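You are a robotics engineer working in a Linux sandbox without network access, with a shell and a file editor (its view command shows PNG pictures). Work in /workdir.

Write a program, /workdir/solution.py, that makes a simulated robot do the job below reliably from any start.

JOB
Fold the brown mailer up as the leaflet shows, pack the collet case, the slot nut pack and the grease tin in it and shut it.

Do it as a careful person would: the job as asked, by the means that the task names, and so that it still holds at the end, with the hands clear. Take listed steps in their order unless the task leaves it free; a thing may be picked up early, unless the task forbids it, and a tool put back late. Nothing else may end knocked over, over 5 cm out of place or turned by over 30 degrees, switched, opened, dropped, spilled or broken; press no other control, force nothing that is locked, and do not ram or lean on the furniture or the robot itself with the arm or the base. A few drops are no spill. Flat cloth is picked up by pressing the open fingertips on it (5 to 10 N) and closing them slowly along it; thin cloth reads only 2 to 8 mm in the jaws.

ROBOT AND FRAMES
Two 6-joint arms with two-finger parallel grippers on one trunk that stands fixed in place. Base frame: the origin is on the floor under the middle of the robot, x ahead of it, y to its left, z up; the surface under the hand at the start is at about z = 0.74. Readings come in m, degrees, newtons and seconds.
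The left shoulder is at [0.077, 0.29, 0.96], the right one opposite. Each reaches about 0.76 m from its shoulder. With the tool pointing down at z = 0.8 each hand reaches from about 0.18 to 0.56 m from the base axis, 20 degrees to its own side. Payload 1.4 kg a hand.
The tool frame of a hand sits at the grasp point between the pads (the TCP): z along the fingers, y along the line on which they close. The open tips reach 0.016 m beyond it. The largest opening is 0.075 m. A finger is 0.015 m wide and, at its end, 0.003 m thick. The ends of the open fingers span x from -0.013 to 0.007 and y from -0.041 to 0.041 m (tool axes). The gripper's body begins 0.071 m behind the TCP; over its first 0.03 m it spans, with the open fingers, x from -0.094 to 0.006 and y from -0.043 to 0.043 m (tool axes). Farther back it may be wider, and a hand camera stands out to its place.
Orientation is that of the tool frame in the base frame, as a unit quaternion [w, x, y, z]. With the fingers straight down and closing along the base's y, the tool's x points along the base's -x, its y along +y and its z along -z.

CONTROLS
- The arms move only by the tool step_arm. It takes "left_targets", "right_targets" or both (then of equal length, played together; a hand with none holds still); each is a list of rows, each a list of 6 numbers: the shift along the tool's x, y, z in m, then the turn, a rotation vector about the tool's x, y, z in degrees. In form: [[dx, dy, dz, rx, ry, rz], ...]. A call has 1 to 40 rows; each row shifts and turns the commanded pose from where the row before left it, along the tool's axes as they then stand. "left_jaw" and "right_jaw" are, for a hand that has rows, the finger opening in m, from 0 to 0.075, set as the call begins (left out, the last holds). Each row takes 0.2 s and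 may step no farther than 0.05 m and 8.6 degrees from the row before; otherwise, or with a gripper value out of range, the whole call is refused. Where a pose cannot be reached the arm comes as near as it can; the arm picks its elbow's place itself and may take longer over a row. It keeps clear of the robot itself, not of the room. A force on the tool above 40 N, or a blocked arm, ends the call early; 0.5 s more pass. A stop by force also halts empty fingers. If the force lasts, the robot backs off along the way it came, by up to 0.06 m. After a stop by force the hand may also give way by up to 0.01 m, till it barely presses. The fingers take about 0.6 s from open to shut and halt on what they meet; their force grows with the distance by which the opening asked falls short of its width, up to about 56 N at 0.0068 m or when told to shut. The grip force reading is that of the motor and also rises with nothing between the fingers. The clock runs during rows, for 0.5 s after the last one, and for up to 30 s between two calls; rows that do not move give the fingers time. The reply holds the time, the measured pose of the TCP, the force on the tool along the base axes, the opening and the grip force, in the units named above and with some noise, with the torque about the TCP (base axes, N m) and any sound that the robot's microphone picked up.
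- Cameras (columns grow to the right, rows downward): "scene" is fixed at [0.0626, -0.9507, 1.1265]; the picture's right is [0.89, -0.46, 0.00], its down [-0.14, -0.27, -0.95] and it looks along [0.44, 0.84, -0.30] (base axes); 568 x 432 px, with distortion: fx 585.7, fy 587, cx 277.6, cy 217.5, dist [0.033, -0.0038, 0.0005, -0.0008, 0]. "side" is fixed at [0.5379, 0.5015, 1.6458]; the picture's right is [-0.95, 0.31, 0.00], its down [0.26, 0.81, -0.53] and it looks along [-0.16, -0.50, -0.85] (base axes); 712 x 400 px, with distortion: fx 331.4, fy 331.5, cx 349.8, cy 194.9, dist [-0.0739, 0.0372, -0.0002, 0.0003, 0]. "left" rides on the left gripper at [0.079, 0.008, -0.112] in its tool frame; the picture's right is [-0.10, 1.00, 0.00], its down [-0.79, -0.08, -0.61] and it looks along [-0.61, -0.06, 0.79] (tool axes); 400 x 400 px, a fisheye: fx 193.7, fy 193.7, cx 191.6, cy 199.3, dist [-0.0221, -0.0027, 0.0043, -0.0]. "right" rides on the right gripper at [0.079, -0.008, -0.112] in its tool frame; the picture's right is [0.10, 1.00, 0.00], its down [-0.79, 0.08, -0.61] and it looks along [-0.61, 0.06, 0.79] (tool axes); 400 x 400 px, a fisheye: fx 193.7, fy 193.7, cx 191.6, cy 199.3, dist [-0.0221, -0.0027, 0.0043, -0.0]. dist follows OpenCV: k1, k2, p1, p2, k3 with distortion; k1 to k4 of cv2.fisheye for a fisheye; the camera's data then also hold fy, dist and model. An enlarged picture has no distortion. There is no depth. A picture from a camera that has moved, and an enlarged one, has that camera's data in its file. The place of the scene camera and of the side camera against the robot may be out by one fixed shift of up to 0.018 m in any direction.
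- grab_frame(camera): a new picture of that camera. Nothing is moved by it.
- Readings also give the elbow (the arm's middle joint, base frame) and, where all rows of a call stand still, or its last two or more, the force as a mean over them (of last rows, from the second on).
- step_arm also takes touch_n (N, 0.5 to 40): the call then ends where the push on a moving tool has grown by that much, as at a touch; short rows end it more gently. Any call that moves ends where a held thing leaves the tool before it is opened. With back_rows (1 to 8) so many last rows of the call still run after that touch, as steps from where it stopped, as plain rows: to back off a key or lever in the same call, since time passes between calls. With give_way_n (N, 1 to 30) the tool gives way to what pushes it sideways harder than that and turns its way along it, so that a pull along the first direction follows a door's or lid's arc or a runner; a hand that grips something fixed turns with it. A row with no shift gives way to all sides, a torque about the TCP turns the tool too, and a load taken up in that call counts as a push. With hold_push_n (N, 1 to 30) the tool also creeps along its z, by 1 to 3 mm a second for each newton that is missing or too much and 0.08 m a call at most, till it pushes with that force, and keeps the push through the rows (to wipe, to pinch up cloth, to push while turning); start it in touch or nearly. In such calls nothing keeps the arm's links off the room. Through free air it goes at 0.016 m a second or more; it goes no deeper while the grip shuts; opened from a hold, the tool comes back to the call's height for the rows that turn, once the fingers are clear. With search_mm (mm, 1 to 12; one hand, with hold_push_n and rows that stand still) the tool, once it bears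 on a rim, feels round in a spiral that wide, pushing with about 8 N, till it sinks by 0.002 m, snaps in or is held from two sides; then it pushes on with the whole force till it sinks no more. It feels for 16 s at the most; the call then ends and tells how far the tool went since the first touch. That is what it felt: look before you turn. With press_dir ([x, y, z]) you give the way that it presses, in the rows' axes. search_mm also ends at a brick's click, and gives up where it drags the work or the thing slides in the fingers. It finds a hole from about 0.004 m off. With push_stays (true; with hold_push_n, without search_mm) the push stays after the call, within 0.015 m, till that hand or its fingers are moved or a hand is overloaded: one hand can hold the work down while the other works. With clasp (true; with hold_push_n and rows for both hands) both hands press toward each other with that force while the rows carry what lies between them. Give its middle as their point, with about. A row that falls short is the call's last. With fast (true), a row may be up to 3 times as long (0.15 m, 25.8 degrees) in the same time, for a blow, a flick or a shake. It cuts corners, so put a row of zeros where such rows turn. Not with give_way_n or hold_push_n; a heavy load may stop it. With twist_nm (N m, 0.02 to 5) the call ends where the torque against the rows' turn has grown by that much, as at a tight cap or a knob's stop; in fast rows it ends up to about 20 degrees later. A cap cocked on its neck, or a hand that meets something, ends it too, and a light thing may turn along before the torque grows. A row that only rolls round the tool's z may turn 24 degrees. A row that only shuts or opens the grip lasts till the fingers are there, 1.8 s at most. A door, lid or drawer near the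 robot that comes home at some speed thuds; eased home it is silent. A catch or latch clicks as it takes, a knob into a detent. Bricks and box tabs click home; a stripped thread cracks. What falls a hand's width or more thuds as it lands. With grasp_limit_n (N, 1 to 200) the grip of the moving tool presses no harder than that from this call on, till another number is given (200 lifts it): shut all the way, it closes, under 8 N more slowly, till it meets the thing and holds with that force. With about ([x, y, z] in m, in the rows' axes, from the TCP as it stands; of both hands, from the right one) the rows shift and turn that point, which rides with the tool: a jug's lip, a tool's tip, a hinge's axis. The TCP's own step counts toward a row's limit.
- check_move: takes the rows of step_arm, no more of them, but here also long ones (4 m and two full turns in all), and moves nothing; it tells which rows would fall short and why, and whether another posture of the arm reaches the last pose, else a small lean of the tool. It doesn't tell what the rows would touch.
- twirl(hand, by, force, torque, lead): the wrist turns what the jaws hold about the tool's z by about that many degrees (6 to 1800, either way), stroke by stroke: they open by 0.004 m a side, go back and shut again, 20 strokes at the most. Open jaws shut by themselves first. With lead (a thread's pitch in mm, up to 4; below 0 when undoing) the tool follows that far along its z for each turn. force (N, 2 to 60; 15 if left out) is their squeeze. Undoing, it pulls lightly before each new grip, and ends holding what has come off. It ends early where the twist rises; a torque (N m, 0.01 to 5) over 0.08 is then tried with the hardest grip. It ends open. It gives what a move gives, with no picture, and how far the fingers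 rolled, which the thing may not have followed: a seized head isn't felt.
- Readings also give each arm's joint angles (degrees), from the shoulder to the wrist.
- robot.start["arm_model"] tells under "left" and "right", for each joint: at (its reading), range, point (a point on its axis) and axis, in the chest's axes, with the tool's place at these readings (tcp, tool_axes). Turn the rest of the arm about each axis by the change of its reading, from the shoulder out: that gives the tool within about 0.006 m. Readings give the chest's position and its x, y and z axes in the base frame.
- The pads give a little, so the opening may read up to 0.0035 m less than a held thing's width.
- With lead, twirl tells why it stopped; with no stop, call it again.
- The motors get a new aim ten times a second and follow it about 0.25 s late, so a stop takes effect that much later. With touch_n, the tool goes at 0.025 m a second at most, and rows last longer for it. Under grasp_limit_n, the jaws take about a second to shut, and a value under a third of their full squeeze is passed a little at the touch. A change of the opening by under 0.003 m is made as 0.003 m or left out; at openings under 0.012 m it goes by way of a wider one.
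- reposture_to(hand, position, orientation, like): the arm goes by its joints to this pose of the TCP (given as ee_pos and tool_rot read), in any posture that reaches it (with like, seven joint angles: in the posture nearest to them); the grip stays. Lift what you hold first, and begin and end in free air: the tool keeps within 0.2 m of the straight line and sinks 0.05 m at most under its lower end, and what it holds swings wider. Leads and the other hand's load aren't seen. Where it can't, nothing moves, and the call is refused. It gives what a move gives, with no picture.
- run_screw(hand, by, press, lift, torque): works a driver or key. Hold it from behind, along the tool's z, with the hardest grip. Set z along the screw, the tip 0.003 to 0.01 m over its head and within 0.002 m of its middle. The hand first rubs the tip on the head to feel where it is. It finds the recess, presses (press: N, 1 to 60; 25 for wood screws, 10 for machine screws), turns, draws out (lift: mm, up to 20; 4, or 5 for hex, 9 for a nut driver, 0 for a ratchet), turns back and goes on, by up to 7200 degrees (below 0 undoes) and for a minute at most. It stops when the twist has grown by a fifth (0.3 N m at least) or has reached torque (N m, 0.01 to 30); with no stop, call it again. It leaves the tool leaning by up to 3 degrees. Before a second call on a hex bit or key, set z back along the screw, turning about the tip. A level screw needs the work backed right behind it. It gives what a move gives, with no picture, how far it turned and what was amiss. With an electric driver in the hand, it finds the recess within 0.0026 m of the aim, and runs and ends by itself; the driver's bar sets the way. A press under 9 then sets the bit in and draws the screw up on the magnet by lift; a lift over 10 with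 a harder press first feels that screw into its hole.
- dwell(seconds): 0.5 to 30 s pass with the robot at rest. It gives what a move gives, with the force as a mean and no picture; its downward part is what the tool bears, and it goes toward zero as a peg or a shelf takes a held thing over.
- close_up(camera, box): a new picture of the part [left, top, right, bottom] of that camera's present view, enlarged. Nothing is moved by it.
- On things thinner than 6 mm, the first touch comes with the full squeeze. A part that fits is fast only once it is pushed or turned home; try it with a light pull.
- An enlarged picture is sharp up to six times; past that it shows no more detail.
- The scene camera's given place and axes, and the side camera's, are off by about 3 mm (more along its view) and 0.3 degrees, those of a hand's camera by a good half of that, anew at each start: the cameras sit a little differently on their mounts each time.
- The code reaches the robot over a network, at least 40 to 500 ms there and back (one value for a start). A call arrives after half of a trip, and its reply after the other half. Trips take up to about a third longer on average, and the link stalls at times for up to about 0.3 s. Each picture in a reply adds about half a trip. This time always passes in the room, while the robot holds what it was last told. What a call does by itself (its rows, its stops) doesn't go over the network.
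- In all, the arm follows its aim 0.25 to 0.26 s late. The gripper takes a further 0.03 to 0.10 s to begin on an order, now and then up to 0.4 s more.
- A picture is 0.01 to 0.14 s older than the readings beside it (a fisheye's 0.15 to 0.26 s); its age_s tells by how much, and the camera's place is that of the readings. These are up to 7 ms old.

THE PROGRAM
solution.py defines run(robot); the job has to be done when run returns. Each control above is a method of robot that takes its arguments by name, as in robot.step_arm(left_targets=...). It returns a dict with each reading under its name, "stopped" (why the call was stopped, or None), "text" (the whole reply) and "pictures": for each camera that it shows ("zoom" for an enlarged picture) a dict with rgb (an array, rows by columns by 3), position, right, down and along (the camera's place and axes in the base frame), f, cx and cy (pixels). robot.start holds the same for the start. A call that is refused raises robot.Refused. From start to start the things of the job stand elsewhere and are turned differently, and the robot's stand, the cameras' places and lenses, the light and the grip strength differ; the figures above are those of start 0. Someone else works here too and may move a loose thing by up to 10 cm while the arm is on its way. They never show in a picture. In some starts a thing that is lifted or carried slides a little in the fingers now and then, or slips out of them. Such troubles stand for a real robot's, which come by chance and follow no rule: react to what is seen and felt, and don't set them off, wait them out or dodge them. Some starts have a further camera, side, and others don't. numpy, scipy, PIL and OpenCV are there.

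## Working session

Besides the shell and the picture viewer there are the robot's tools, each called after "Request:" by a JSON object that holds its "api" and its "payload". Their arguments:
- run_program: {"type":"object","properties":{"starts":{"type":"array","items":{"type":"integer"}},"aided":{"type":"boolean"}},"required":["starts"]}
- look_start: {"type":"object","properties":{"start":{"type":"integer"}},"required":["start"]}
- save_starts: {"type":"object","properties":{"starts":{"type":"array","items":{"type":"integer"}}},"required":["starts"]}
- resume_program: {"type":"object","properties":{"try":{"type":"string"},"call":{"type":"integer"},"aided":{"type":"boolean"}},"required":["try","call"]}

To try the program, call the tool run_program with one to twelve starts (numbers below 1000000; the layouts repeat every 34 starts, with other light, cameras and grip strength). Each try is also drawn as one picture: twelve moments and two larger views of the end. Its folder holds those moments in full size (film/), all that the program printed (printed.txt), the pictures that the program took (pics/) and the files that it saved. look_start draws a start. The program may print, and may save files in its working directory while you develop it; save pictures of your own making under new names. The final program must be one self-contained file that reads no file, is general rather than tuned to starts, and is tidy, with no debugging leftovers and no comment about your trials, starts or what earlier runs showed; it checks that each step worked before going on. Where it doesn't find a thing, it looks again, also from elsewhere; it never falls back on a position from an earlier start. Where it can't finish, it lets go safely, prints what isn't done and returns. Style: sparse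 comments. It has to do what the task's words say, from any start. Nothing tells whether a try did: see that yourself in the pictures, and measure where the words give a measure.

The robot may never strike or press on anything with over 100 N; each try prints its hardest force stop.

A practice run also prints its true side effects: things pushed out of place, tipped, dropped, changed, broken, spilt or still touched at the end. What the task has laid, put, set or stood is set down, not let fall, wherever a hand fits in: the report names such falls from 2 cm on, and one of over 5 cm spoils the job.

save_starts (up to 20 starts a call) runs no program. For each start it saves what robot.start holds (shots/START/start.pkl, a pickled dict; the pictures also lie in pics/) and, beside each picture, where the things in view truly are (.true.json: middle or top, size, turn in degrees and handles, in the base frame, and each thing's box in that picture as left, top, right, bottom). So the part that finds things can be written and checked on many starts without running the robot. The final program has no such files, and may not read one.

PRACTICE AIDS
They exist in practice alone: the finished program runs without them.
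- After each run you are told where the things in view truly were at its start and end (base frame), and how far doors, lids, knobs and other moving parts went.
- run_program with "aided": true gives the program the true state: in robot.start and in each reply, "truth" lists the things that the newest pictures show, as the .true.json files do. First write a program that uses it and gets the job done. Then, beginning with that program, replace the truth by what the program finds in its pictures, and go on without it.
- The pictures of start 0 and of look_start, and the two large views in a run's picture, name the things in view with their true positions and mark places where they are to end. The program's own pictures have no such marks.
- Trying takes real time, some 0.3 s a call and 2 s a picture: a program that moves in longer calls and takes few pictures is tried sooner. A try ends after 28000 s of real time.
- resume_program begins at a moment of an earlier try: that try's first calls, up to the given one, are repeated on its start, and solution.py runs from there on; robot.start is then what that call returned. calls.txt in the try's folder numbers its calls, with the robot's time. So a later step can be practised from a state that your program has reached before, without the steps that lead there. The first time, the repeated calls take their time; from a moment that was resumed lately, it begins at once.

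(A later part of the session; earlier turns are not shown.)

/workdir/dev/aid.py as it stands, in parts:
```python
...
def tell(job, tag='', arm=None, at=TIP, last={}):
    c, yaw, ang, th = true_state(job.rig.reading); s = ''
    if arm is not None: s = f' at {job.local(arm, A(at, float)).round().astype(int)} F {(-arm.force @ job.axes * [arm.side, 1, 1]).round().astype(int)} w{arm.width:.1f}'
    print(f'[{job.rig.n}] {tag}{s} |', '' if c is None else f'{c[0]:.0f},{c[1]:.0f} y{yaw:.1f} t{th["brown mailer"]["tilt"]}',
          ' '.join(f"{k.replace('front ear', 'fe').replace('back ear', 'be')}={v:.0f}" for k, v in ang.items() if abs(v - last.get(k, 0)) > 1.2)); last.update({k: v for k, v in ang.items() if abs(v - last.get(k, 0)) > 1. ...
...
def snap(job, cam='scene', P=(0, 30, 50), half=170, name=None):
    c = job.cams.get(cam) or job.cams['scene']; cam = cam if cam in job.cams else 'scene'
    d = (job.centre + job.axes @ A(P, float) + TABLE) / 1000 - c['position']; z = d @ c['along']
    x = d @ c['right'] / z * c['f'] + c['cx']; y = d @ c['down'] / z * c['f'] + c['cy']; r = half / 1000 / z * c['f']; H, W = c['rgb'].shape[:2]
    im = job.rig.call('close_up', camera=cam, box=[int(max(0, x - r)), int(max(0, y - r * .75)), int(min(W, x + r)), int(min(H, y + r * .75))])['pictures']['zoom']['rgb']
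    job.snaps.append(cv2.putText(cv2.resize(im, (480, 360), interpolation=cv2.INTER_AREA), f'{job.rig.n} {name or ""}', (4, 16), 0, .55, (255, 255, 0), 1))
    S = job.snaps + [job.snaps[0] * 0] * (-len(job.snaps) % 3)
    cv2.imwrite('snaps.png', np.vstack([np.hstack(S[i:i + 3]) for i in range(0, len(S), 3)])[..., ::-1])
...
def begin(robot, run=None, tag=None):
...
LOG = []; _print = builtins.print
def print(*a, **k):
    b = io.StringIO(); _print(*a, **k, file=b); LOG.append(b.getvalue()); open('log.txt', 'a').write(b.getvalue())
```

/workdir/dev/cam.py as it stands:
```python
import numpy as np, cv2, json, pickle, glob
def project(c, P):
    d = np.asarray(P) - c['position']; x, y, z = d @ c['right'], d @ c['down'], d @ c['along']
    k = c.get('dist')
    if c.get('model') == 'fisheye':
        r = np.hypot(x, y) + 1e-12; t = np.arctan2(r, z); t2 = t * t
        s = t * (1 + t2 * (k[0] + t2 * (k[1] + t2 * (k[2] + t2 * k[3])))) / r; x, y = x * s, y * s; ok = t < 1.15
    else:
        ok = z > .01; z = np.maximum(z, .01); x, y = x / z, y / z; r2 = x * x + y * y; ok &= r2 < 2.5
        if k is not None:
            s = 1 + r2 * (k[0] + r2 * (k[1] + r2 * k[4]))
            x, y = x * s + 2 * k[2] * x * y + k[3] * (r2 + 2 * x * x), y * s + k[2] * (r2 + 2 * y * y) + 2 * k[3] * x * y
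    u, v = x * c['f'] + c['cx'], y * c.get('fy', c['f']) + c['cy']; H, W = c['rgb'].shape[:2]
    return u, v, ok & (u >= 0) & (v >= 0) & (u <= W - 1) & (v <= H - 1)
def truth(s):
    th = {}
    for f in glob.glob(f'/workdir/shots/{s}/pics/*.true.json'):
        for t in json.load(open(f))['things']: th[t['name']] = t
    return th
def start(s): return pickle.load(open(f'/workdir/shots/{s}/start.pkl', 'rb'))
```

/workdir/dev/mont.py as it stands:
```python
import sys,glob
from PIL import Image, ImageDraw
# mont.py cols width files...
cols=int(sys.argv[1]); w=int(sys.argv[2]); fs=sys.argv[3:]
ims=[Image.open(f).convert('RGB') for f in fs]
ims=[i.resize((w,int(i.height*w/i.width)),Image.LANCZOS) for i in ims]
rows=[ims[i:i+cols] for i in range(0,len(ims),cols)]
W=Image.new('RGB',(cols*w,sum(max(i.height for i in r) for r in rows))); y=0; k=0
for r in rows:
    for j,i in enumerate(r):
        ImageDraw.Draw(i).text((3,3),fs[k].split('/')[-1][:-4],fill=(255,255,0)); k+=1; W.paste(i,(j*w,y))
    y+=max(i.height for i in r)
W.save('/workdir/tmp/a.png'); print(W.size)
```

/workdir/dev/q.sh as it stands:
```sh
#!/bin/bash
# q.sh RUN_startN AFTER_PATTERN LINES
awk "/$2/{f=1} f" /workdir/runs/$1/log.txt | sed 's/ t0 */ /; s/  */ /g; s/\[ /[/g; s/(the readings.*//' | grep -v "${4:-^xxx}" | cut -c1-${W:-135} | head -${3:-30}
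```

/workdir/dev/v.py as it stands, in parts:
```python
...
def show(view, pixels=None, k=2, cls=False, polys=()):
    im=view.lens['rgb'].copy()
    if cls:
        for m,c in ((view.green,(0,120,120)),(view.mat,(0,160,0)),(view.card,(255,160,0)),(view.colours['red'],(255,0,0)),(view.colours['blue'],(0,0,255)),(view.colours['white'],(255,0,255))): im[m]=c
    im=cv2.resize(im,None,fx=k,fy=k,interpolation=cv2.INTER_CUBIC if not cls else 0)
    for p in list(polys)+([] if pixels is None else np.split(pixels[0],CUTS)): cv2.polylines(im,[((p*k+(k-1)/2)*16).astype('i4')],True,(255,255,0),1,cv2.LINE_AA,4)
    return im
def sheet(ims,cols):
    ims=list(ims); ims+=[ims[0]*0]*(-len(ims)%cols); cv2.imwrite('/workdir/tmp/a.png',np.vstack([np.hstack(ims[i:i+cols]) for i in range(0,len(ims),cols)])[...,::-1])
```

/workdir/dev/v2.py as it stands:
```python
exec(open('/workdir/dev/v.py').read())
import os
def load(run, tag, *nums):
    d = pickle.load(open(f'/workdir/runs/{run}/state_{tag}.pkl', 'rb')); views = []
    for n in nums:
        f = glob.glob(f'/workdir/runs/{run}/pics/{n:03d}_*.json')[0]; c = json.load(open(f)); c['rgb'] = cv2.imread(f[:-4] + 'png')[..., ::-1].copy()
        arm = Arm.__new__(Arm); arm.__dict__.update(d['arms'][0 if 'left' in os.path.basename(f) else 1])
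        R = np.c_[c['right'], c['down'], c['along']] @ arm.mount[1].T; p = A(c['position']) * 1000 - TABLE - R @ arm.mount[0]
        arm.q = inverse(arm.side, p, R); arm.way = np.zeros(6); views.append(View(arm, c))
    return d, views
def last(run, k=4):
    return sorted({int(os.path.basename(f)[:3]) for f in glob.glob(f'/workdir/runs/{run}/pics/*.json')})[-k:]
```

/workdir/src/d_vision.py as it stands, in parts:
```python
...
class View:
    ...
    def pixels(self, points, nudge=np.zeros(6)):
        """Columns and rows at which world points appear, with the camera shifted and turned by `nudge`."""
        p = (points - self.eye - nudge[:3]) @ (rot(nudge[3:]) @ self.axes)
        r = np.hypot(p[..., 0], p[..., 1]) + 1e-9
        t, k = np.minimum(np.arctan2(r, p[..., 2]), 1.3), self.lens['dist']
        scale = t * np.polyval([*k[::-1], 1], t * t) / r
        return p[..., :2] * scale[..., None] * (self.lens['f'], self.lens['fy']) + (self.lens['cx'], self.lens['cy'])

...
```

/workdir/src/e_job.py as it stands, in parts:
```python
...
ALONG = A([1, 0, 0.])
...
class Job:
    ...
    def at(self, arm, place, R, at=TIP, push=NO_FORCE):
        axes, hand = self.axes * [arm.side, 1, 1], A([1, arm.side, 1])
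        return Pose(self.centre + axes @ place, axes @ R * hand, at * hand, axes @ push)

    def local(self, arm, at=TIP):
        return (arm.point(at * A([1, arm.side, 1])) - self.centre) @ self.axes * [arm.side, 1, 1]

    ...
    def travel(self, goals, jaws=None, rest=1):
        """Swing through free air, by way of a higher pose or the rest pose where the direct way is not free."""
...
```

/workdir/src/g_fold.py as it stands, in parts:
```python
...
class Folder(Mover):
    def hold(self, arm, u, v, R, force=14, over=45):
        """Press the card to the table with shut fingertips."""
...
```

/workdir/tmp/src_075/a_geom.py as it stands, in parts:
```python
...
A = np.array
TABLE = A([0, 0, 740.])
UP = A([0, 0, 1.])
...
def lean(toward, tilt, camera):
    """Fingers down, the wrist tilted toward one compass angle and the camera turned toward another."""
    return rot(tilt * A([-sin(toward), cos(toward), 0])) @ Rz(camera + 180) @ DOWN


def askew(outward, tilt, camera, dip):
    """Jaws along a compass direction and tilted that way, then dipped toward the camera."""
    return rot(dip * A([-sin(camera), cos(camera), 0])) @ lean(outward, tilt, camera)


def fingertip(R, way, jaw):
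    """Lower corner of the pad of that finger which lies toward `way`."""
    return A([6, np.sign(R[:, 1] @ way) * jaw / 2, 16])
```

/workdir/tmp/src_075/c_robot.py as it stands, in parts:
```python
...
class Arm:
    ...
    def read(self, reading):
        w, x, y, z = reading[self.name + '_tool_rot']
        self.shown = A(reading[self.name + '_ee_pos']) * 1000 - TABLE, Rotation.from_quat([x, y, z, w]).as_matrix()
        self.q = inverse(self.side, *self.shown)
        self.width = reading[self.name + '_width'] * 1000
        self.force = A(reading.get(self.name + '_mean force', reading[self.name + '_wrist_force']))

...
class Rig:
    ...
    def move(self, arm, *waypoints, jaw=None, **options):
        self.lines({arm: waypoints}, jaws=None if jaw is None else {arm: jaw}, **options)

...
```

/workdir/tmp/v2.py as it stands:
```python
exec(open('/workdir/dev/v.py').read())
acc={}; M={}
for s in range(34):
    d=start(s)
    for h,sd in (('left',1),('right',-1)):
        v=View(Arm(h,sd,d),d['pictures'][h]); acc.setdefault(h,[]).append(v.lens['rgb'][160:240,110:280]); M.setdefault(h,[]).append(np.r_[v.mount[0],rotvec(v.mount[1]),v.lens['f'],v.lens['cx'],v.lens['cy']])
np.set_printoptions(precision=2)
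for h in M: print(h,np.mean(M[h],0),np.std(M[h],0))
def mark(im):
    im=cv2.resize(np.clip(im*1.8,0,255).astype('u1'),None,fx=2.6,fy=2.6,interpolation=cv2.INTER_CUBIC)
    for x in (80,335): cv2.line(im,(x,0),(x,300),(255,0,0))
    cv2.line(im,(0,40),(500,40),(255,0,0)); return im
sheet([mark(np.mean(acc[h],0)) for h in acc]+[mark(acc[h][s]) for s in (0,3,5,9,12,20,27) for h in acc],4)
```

```bash
cd /workdir; ls runs/076_start59/film runs/076_start47/film runs/076_start38/film; dev/q.sh 076_start59 'leant' 25; python3 dev/mont.py 2 568 $(ls runs/076_start59/film/*.png | tail -4)
```

```text
runs/076_start38/film:
00_0s.png
01_7s.png
02_20s.png
03_26s.png
04_32s.png
05_44s.png
06_50s.png
07_66s.png
08_76s.png
09_82s.png
10_95s.png
11_98s.png

runs/076_start47/film:
00_0s.png
01_29s.png
02_48s.png
03_81s.png
04_106s.png
05_136s.png
06_163s.png
07_204s.png
08_260s.png
09_326s.png
10_383s.png
11_475s.png

runs/076_start59/film:
00_0s.png
01_19s.png
02_39s.png
03_66s.png
04_87s.png
05_108s.png
06_128s.png
07_156s.png
08_195s.png
09_246s.png
10_293s.png
11_329s.png
 [136] text: the left forearm leant on something, up to 16 N
 [137] text: the left forearm leant on something, up to 12 N
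 [138] text: the left forearm leant on something, up to 12 N
 [139] text: the left forearm leant on something, up to 11 N
 [140] text: the left forearm leant on something, up to 11 N
 [141] text: the left forearm leant on something, up to 11 N
[141] hold -24 3 11 at [-29 -2 -2] F [1 -1 -11] w0.0 | 376,92 y-90.7 
 [142] text: the left forearm leant on something, up to 10 N
 [143] stopped: stopped in row 11 (left hand): the arm was blocked; the commanded pose is now the measured one
folding the ears in: stopped in row 11 (left hand): the arm was blocked; the commanded pose is now the measured one
 [144] text: the left forearm leant on something, up to 7 N
 [152] stopped: stopped in row 3 (left hand): the arm was blocked; the commanded pose is now the measured one
FAILED Trouble('stopped in row 3 (left hand): the arm was blocked; the commanded pose is now the measured one') [('fold_ears', 1597), (
[152] | 376,92 y-90.7 
(1136, 710)
```

View /workdir/tmp/a.png

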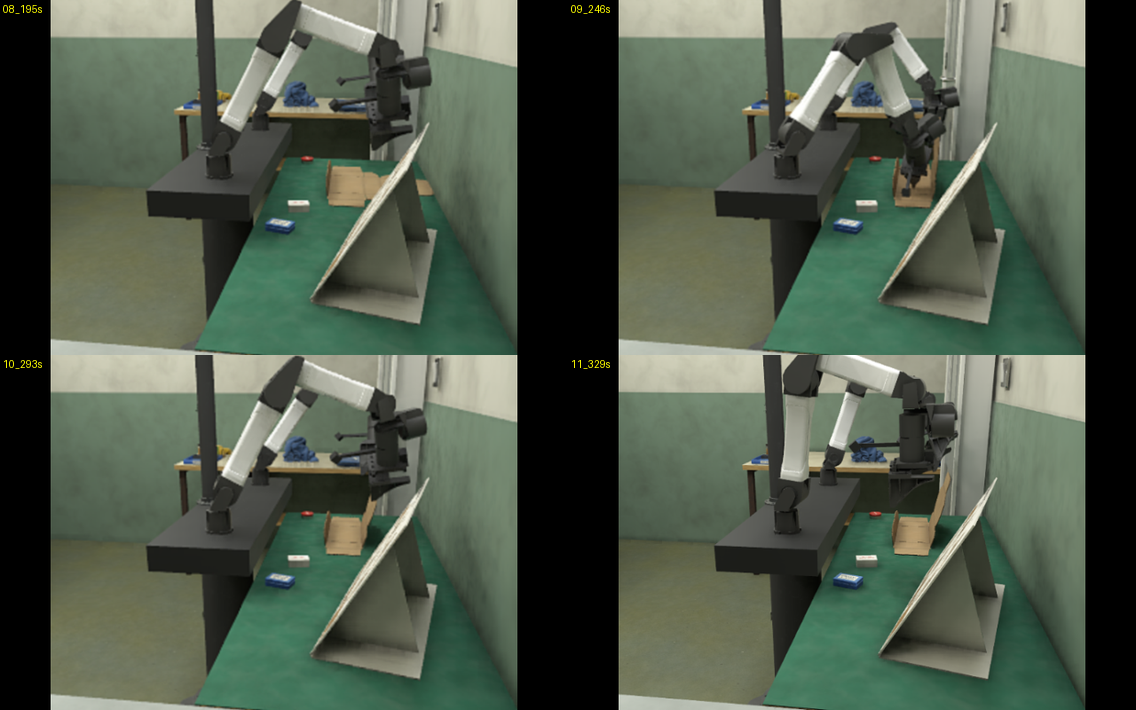

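```bash
cd /workdir; ls runs/076_start59/ runs/076_start59/pics | head -60 | tr '\n' ' '; dev/q.sh 076_start59 'stations' 1; dev/q.sh 076_start59 'saved b' 40; grep -n '^ *1[23][0-9]\|^ *14[0-9]' runs/076_start59/calls.txt | cut -c1-160 | sed -n 12,24p; ls shots/25/pics
```

```text
runs/076_start59/: calls.txt film film.png log.txt pics printed.txt solution.py state_a.pkl state_b.pkl state_f.pkl state_s.pkl  runs/076_start59/pics: 000_left.json 000_left.png 000_right.json 000_right.png 000_scene.json 000_scene.png 000_side.json 000_side.png 004_left.json 004_left.png 006_left.json 006_left.png 009_left.json 009_left.png 011_left.json 011_left.png 014_left.json 014_left.png 016_left.json 016_left.png 019_left.json 019_left.png 021_left.json 021_left.png 024_left.json 024_left.png 028_right.json 028_right.png 030_right.json 030_right.png 033_right.json 033_right.png 035_right.json 035_right.png 038_right.json 038_right.png 040_right.json 040_right.png 043_right.json 043_right.png 046_right.json 046_right.png 050_left.json 050_left.png 051_right.json 051_right.png stations [376. 35. -90.] [374. 97.3 -90. ] [392. 33.6 -90. ]
== saved b at call 127 t=276
[131] span 4 z -1.7 -1.4 | 374,22 y-90.2 back=76 wingR=-0
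[132] span -7 z -1.3 -0.1 | 379,44 y-89.0 t2 front=80 back=78
[135] drag [[-204, 0], [204, 0]] (3, 3) [375.6 24.4 -89.5] -> [374. 97.3 -90. ] | 376,92 y-90.7 front=82 back=75
 [136] text: the left forearm leant on something, up to 16 N
 [137] text: the left forearm leant on something, up to 12 N
 [138] text: the left forearm leant on something, up to 12 N
 [139] text: the left forearm leant on something, up to 11 N
 [140] text: the left forearm leant on something, up to 11 N
 [141] text: the left forearm leant on something, up to 11 N
[141] hold -24 3 11 at [-29 -2 -2] F [1 -1 -11] w0.0 | 376,92 y-90.7 
 [142] text: the left forearm leant on something, up to 10 N
 [143] stopped: stopped in row 11 (left hand): the arm was blocked; the commanded pose is now the measured one
folding the ears in: stopped in row 11 (left hand): the arm was blocked; the commanded pose is now the measured one
 [144] text: the left forearm leant on something, up to 7 N
 [152] stopped: stopped in row 3 (left hand): the arm was blocked; the commanded pose is now the measured one
FAILED Trouble('stopped in row 3 (left hand): the arm was blocked; the commanded pose is now the measured one') [('fold_ears', 1597), (
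[152] | 376,92 y-90.7 
131:131 284.1 s step_arm
132:132 285.4 s step_arm
133:133 286.7 s step_arm
134:134 288.2 s step_arm
135:135 291.1 s step_arm
136:136 293.4 s step_arm
137:137 296.1 s step_arm
138:138 299.4 s step_arm
139:139 300.8 s step_arm
140:140 302.2 s step_arm
141:141 305.8 s step_arm
142:142 306.8 s reposture_to
143:143 309.5 s step_arm
000_left.json
000_left.png
000_left.true.json
000_right.json
000_right.png
000_right.true.json
000_scene.json
000_scene.png
000_scene.true.json
000_side.json
000_side.png
000_side.true.json
```

```bash
cd /workdir; ls runs/076_start59/pics | tail -14 | tr '\n' ' '; python3 dev/mont.py 2 600 runs/076_start59/pics/000_side.png runs/076_start59/pics/000_scene.png $(ls runs/076_start59/pics/*.png | tail -2)
```

```text
066_right.json 066_right.png 087_left.json 087_left.png 088_right.json 088_right.png 118_left.json 118_left.png 119_right.json 119_right.png 156_left.json 156_left.png 157_right.json 157_right.png (1200, 1056)
```

View /workdir/tmp/a.png

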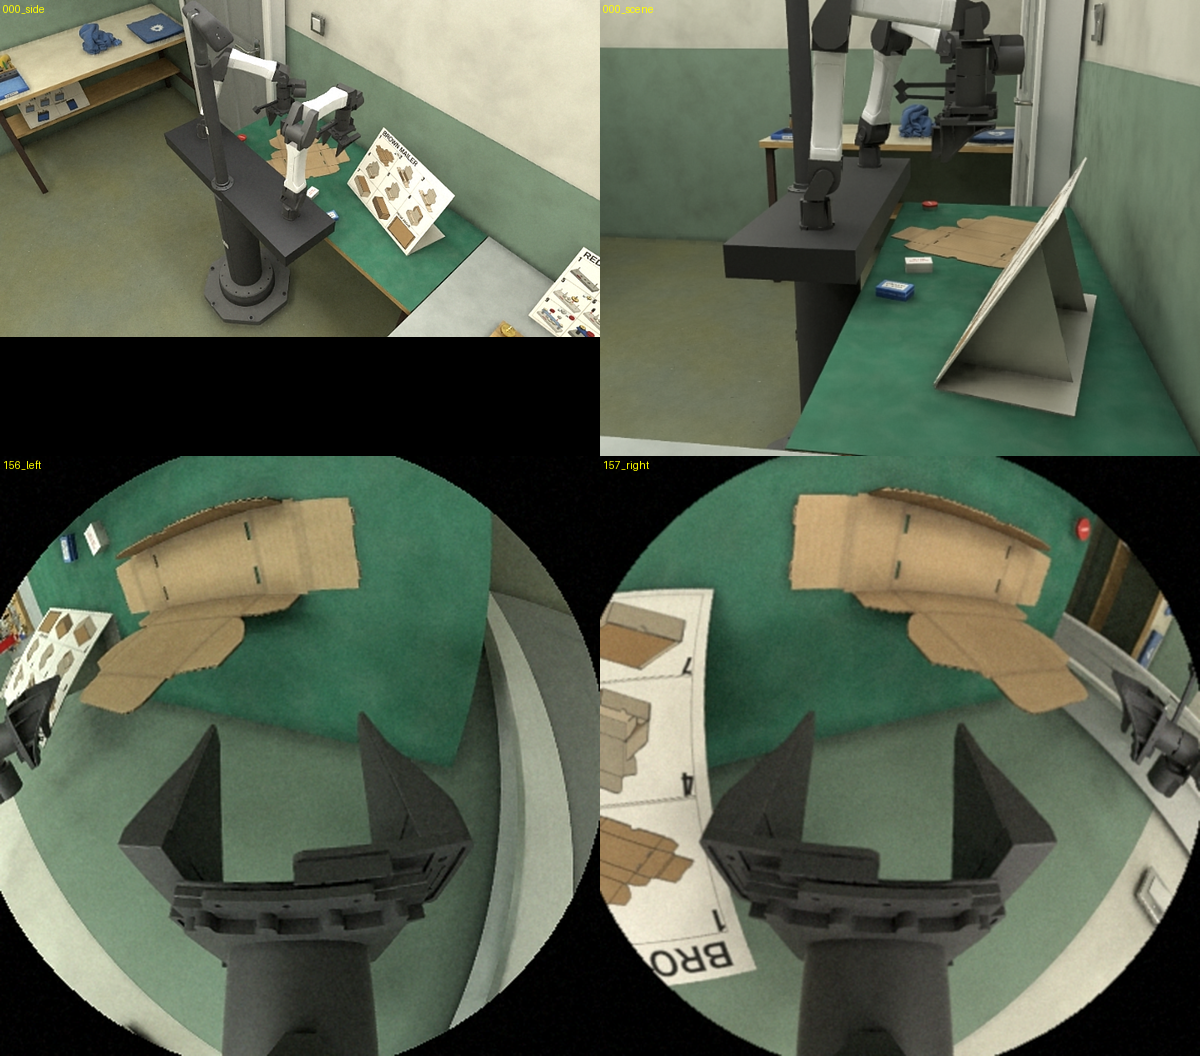

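```bash
cd /workdir; cat dev/v.py | head -30; cat > tmp/p1.py <<'E'
exec(open('/workdir/dev/v2.py').read())
for r in sorted(glob.glob('runs/076_start*')):
    try: d = pickle.load(open(r+'/state_s.pkl','rb'))
    except Exception as e: print(r, 'none'); continue
    b = d['bench']; print(r, {k: np.round(v) for k, v in b.items() if k != 'axes'})
E
python3 tmp/p1.py; python3 dev/mont.py 4 400 $(for k in 0 3 8 12 16 20 25 30; do ls shots/$k/pics/000_scene.png; done)
```

```text
import sys, glob, pickle, time, json; sys.path.insert(0,'/workdir/dev')
for _f in sorted(glob.glob('/workdir/src/*.py')): exec(compile(open(_f).read(),_f,'exec'))
from cam import truth, start
np.set_printoptions(precision=1, suppress=True, linewidth=200)
def show(view, pixels=None, k=2, cls=False, polys=()):
    im=view.lens['rgb'].copy()
    if cls:
        for m,c in ((view.green,(0,120,120)),(view.mat,(0,160,0)),(view.card,(255,160,0)),(view.colours['red'],(255,0,0)),(view.colours['blue'],(0,0,255)),(view.colours['white'],(255,0,255))): im[m]=c
    im=cv2.resize(im,None,fx=k,fy=k,interpolation=cv2.INTER_CUBIC if not cls else 0)
    for p in list(polys)+([] if pixels is None else np.split(pixels[0],CUTS)): cv2.polylines(im,[((p*k+(k-1)/2)*16).astype('i4')],True,(255,255,0),1,cv2.LINE_AA,4)
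    return im
def sheet(ims,cols):
    ims=list(ims); ims+=[ims[0]*0]*(-len(ims)%cols); cv2.imwrite('/workdir/tmp/a.png',np.vstack([np.hstack(ims[i:i+cols]) for i in range(0,len(ims),cols)])[...,::-1])
runs/076_start36 {'near': np.float64(140.0), 'wall': np.float64(635.0), 'right': np.float64(-760.0), 'left': np.float64(400.0), 'corner': array([ 385., -294.,    0.])}
runs/076_start37 {'near': np.float64(305.0), 'wall': np.float64(795.0), 'right': np.float64(-805.0), 'left': np.float64(360.0), 'corner': array([ 563., -291.,    0.])}
runs/076_start38 {'near': np.float64(140.0), 'wall': np.float64(630.0), 'right': np.float64(-675.0), 'left': np.float64(455.0), 'corner': array([ 335., -261.,    0.])}
runs/076_start40 {'near': np.float64(145.0), 'wall': np.float64(640.0), 'right': np.float64(-785.0), 'left': np.float64(360.0), 'corner': array([ 357., -447.,    0.])}
runs/076_start41 {'near': np.float64(135.0), 'wall': np.float64(625.0), 'right': np.float64(-625.0), 'left': np.float64(515.0), 'corner': array([ 327., -213.,    0.])}
runs/076_start44 {'near': np.float64(200.0), 'wall': np.float64(685.0), 'right': np.float64(-640.0), 'left': np.float64(505.0), 'corner': array([ 492., -165.,    0.])}
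runs/076_start46 {'near': np.float64(300.0), 'wall': np.float64(790.0), 'right': np.float64(-705.0), 'left': np.float64(455.0), 'corner': array([ 597., -276.,    0.])}
runs/076_start47 {'near': np.float64(190.0), 'wall': np.float64(690.0), 'right': np.float64(-600.0), 'left': np.float64(520.0), 'corner': array([ 500., -192.,    0.])}
runs/076_start56 {'near': np.float64(200.0), 'wall': np.float64(685.0), 'right': np.float64(-625.0), 'left': np.float64(525.0), 'corner': array([483., -87.,   0.])}
runs/076_start59 {'near': np.float64(155.0), 'wall': np.float64(640.0), 'right': np.float64(-785.0), 'left': np.float64(355.0), 'corner': array([ 396., -264.,    0.])}
runs/076_start73 {'near': np.float64(195.0), 'wall': np.float64(685.0), 'right': np.float64(-600.0), 'left': np.float64(565.0), 'corner': array([ 462., -150.,    0.])}
runs/076_start79 {'near': np.float64(310.0), 'wall': np.float64(800.0), 'right': np.float64(-805.0), 'left': np.float64(345.0), 'corner': array([ 589., -276.,    0.])}
(1600, 608)
```

View /workdir/tmp/a.png

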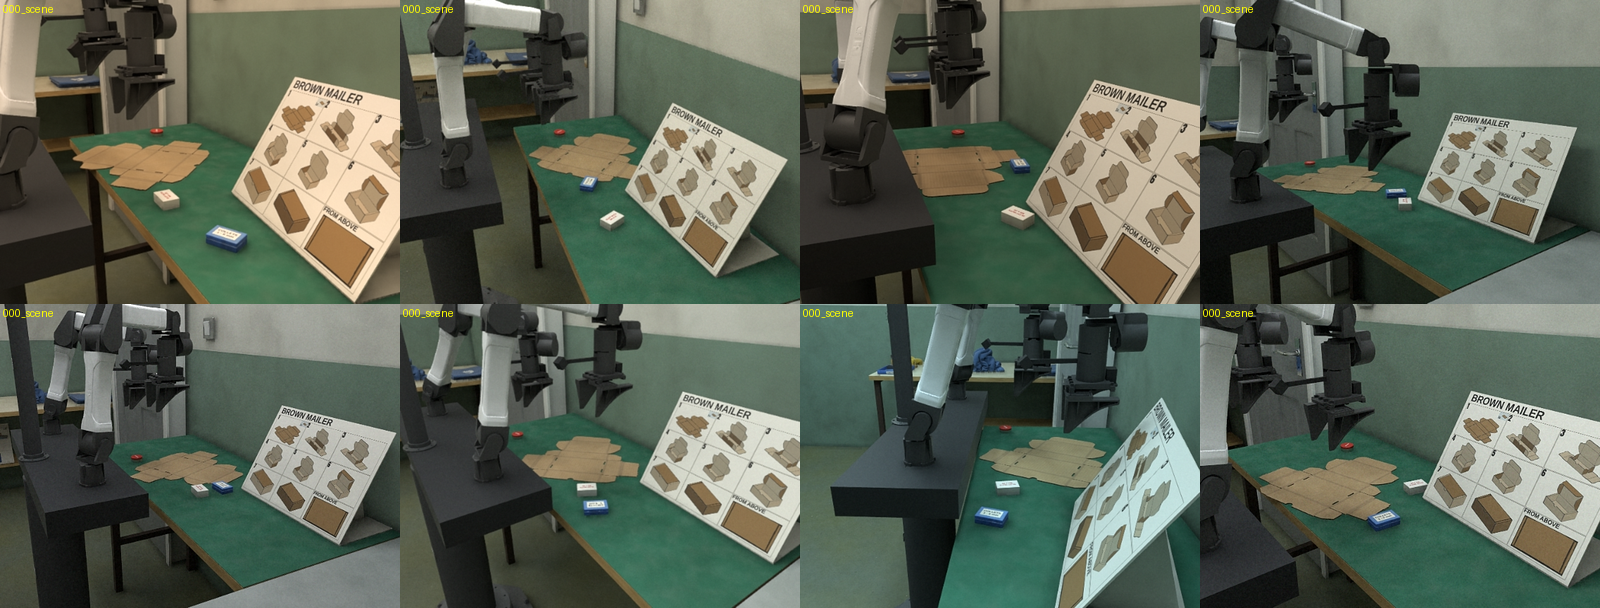

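```bash
cd /workdir; cat > tmp/p1.py <<'E'
exec(open('/workdir/dev/v2.py').read())
run='076_start59'
d, views = load(run,'s',156,157,50,9,21,33)
b=d['bench']; ims=[]
for v in views:
    polys=[]
    for dx,dy in ((0,20),(-60,20),(-120,20),(-60,80)):
        P=A([(b['wall']+dx,b['left']+dy,z) for z in list(range(-100,500,20))+list(range(480,-120,-20))],float)
        polys.append(v.pixels(P))
    P=np.linspace((b['near'],b['left'],0),(b['wall'],b['left'],0),20); polys.append(v.pixels(np.vstack([P,P[::-1]])))
    ims.append(show(v,k=1.3,polys=polys))
sheet(ims,3)
E
python3 tmp/p1.py
```

```text
(no output)
```

View /workdir/tmp/a.png

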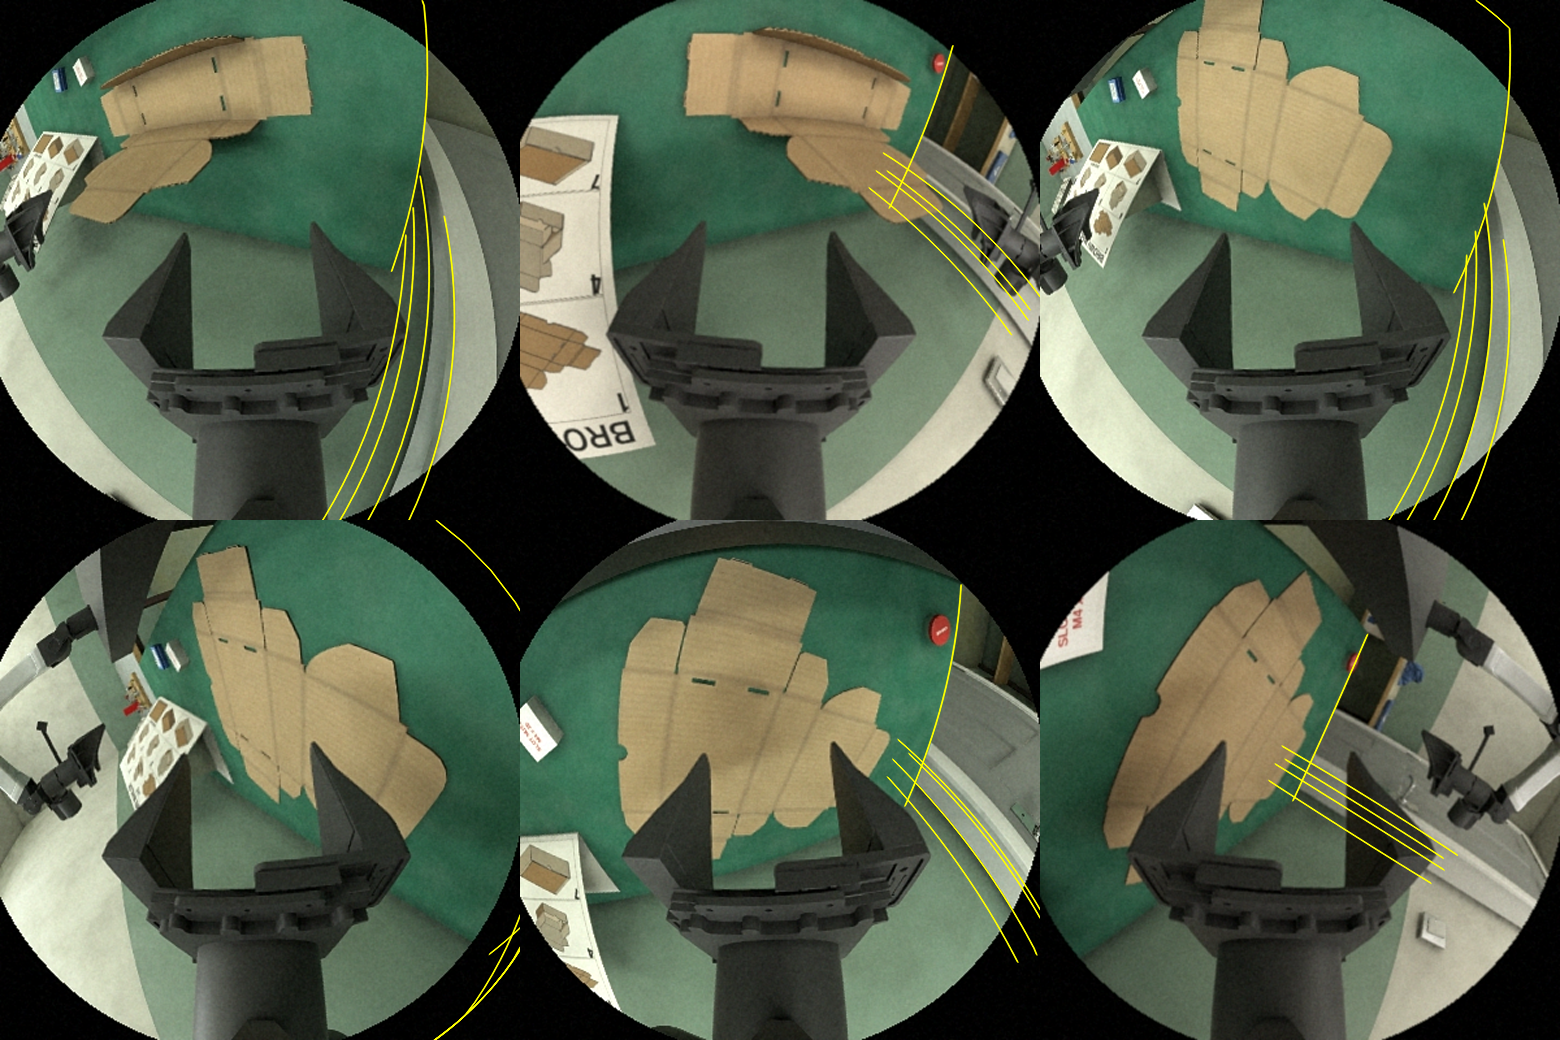

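```bash
cd /workdir; cat > tmp/p1.py <<'E'
exec(open('/workdir/dev/v2.py').read())
run='076_start59'
d=pickle.load(open(f'runs/{run}/state_s.pkl','rb')); b=d['bench']
c=json.load(open(f'runs/{run}/pics/000_scene.json')); im=cv2.imread(f'runs/{run}/pics/000_scene.png'); k=3
im=cv2.resize(im,None,fx=k,fy=k,interpolation=cv2.INTER_CUBIC)
def px(P):
    e=(P+TABLE)/1000-c['position']; z=e@A(c['along']); return np.c_[e@A(c['right'])/z*c['f']+c['cx'], e@A(c['down'])/z*c['f']+c['cy']]*k
for dx in (0,-50,-100,-150,-200):
    p=px(A([(b['wall']+dx,b['left']+55,z) for z in (0,300)],float)).astype(int); cv2.line(im,tuple(p[0]),tuple(p[1]),(0,255,255),1); cv2.putText(im,str(dx),tuple(p[1]),0,.4,(0,0,255))
cv2.imwrite('tmp/a.png',im[:700,1000:1600])
E
python3 tmp/p1.py; dev/q.sh 076_start47 'saved f' 30; dev/q.sh 076_start38 'stations' 30
```

```text
== saved f at call 146 t=276
[149] hold -45 162 12 at [-47 160 -1] F [2 2 -15] w0.0 | 393,27 y-94.3 wingR=1
[153] prised 101 r23/44 at [-77 166 23] F [0 -1 0] w74.9 | 393,27 y-94.3 
[157] prised 106 r24/44 at [-75 164 23] F [0 3 0] w74.9 | 393,27 y-94.3 
[161] prised 98 r22/44 at [-79 165 21] F [0 0 1] w74.9 | 393,27 y-94.3 
raising the back wall: the finger slips off the edge
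[171] seen [391.6 37.4 -92.3] err [-0.4 10.4 2.2] 
[174] hold -45 162 12 at [-48 159 -1] F [3 3 -15] w0.0 | 392,27 y-94.3 
[178] prised 96 r21/44 at [-80 167 21] F [0 0 0] w74.9 | 392,27 y-94.5 
[182] prised 104 r22/44 at [-76 166 22] F [0 0 1] w74.9 | 392,27 y-94.5 
[186] prised 104 r21/44 at [-77 165 21] F [1 0 1] w74.9 | 393,27 y-94.5 
raising the back wall: the finger slips off the edge
[196] seen [391.5 37.4 -92.2] err [-1.5 10.4 2.3] 
[199] hold -45 162 12 at [-47 159 -1] F [1 2 -13] w0.0 | 393,27 y-94.5 
[203] prised 102 r23/44 at [-77 166 22] F [0 -1 1] w74.9 | 393,27 y-94.5 
[207] prised 102 r20/44 at [-78 161 20] F [1 0 2] w74.9 | 393,27 y-94.5 
[211] prised 109 r22/44 at [-75 165 21] F [1 3 1] w74.9 | 393,27 y-94.5 
raising the back wall: the finger slips off the edge
[221] seen [390.9 37.7 -92.3] err [-1.1 10.7 2.2] 
[224] hold -45 162 12 at [-48 159 -1] F [2 2 -13] w0.0 | 392,27 y-94.5 
[228] prised 104 r27/44 at [-76 167 26] F [-1 -1 0] w74.9 | 392,27 y-94.5 
[232] prised 103 r22/44 at [-77 167 22] F [0 -1 1] w74.9 | 392,27 y-94.5 
[236] prised 98 r24/44 at [-78 166 24] F [0 0 1] w74.9 | 392,27 y-94.5 
raising the back wall: the finger slips off the edge
[246] seen [390.9 37.3 -92.3] err [-1.1 10.3 2.2] 
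FAILED Trouble('raising the back wall failed') [('fold_back', 1584), ('attempt', 919)]
[246] | 392,27 y-94.5 front=82 feL=4 feR=-1
stations [376. 35. -90.] [374. 124.5 -90. ] [390. 70. -90.]
== saved s at call 40 t=66
[44] span -7 z -1.0 -1.4 | 402,33 y28.2 
[45] span -9 z -0.2 -0.8 | 401,23 y23.4 
[54] drag [[40, 257], [50, -107]] [26, 14] [391.6 34.6 28.8] -> [372.5 15.8 -30.6] | 381,9 y-28.5 
[57] seen [369.3 12.6 -27.4] err [-11.7 3.6 1.1] 
FAILED Trouble('the collet case is out of reach') [('arrange', 1222), ('clear', 1099), ('park', 1066)]
[57] | 381,9 y-28.5 
```

View /workdir/tmp/a.png

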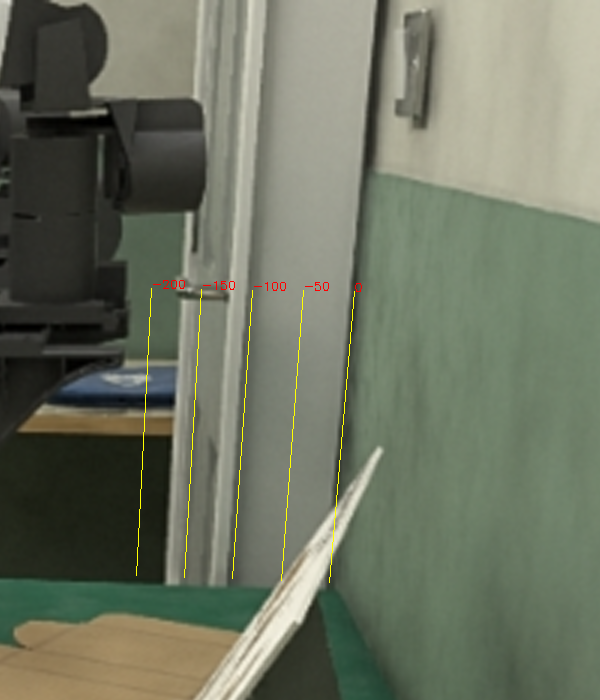

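```bash
cd /workdir; dev/q.sh 076_start47 'good' 45 'span' | cut -c1-130; python3 dev/mont.py 2 700 runs/076_start47/film/{09,10}*.png $(ls runs/076_start47/pics/*.png | tail -2)
```

```text
[40] good [1, 1, 1, 1, 1, 1, 1, 1, 1, 1, 1, 1, 1, 1, 1, 1, 1, 1, 1, 1, 1] | 420,181 y-179.1 
[40] seen [411.1 192.6 -176.9] err [-8.9 11.6 2.2] 
stations [385. 35. -90.] [386. 30.5 -90. ] [392. 33.6 -90. ]
== saved s at call 40 t=71
[43] collet [335. -194.] err [6. 9.] 4
[55] collet [256. -248.5] err [9. 4.5] 3
[60] slot n [564.5 -112. ] err [3.5 18. ] 3
[72] slot n [354. -332.] err [13. 9.] 2
[75] seen [411.9 192.8 -176.9] err [-8.1 11.8 2.2] 
sliding the mailer: a finger slips off the edge
[88] seen [401. 186.3 -179.4] err [-9. 11.3 2.2] 
[102] drag [[50, -107], [104, 197]] [3, 3] [401. 186.3 -179.4] -> [381.6 96.8 -121.9] | 390,87 y-125.3 
[105] seen [385.2 97.3 -123.3] err [-4.8 10.3 2.2] 
[115] drag [[-204, 0], [204, 0]] [3, 3] [385.2 97.3 -123.3] -> [385. 35. -90.] | 388,25 y-92.5 
[118] seen [385.9 36.4 -90.2] err [-2.1 11.4 2.3] 
== saved a at call 118 t=206
[121] hold -30 15 14 at [-33 12 -1] F [3 3 -19] w0.0 | 388,25 y-92.5 
[125] prised 26 r47/50 at [-132 -75 21] F [3 0 0] w74.9 | 388,26 y-92.5 feL=25
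[126] prised 44 r48/50 at [-125 -75 33] F [2 -1 -2] w74.9 | 388,26 y-92.5 feL=42
[127] let go | 388,26 y-92.5 feL=16
[133] shut at [-106 -80 14] F [1 1 0] w2.2 | 388,26 y-92.4 feL=36
[134] over at [-115 -35 12] F [5 5 -2] w2.4 | 393,27 y-94.7 front=139 feL=-4 feR=-9 beR=1
 [137] stopped: stopped in row 1 (right hand): the force on the tool passed its limit at 40 N 
raising the front wall: stopped in row 1 (right hand): the force on the tool passed its limit at 40 N 
[146] seen [391.2 38.2 -92.1] err [-1.8 11.2 2.2] 
== saved f at call 146 t=276
[149] hold -45 162 12 at [-47 160 -1] F [2 2 -15] w0.0 | 393,27 y-94.3 wingR=1
[153] prised 101 r23/44 at [-77 166 23] F [0 -1 0] w74.9 | 393,27 y-94.3 
[157] prised 106 r24/44 at [-75 164 23] F [0 3 0] w74.9 | 393,27 y-94.3 
[161] prised 98 r22/44 at [-79 165 21] F [0 0 1] w74.9 | 393,27 y-94.3 
raising the back wall: the finger slips off the edge
[171] seen [391.6 37.4 -92.3] err [-0.4 10.4 2.2] 
[174] hold -45 162 12 at [-48 159 -1] F [3 3 -15] w0.0 | 392,27 y-94.3 
[178] prised 96 r21/44 at [-80 167 21] F [0 0 0] w74.9 | 392,27 y-94.5 
[182] prised 104 r22/44 at [-76 166 22] F [0 0 1] w74.9 | 392,27 y-94.5 
[186] prised 104 r21/44 at [-77 165 21] F [1 0 1] w74.9 | 393,27 y-94.5 
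raising the back wall: the finger slips off the edge
[196] seen [391.5 37.4 -92.2] err [-1.5 10.4 2.3] 
[199] hold -45 162 12 at [-47 159 -1] F [1 2 -13] w0.0 | 393,27 y-94.5 
[203] prised 102 r23/44 at [-77 166 22] F [0 -1 1] w74.9 | 393,27 y-94.5 
[207] prised 102 r20/44 at [-78 161 20] F [1 0 2] w74.9 | 393,27 y-94.5 
[211] prised 109 r22/44 at [-75 165 21] F [1 3 1] w74.9 | 393,27 y-94.5 
raising the back wall: the finger slips off the edge
[221] seen [390.9 37.7 -92.3] err [-1.1 10.7 2.2] 
[224] hold -45 162 12 at [-48 159 -1] F [2 2 -13] w0.0 | 392,27 y-94.5 
(1400, 1137)
```

View /workdir/tmp/a.png

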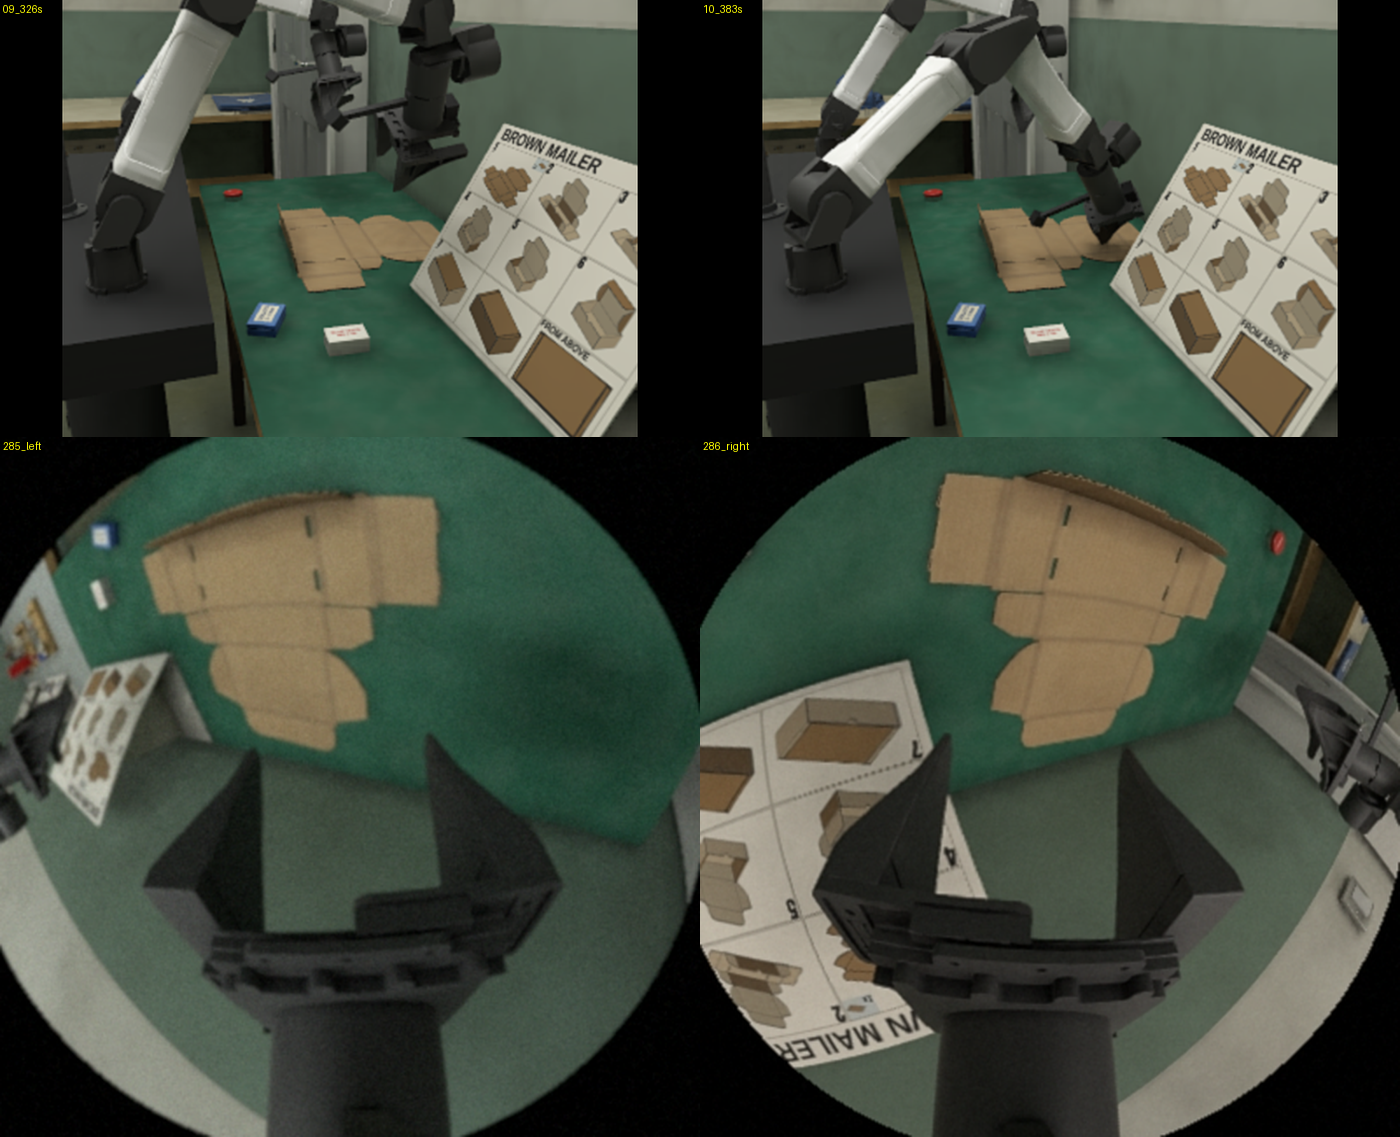

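```bash
cd /workdir; cat dev/b.sh; cat > dev/x5.py <<'E'
def run(robot):
    job = begin(robot, '076_start47', 'f'); L, R = job.arms
    job.hold(R, -45, 162, lean(232, 36, -80), 12)
    Rr = askew(180, 13, -90, 22); edge, at = A([-125.8, 168, 0.]), fingertip(Rr, -ALONG, 75)
    def lying(gap, height=0, inward=0, down=0): return job.at(L, edge - ALONG * gap + UP * height, Rr, at, ALONG * inward - UP * down)
    job.travel({L: lying(12, 35)}, {L: 75})
    for a, sp in (((12, 10), 100), ((12,), 25), ((11, 0, 0, 3.5), 25), ((0, 0, 2, 3.5), 25), ((0, 0, 7, 3), 25)):
        job.rig.move(L, lying(*a), speed=sp, rest=2); tell(job, f'{a} {job.local(L, at)}', L, at); print(L.lag, L.trim, L.way)
        if len(a) == 4: snap(job, 'scene', (-125, 168, 10), 60)
    print(L.fix, R.fix); _print(''.join(LOG))
E
dev/b.sh dev/x5.py
```

```text
#!/bin/bash
cd /workdir; cat src/*.py dev/aid.py "$@" > solution.py; python3 -m py_compile solution.py && echo ok
ok
```

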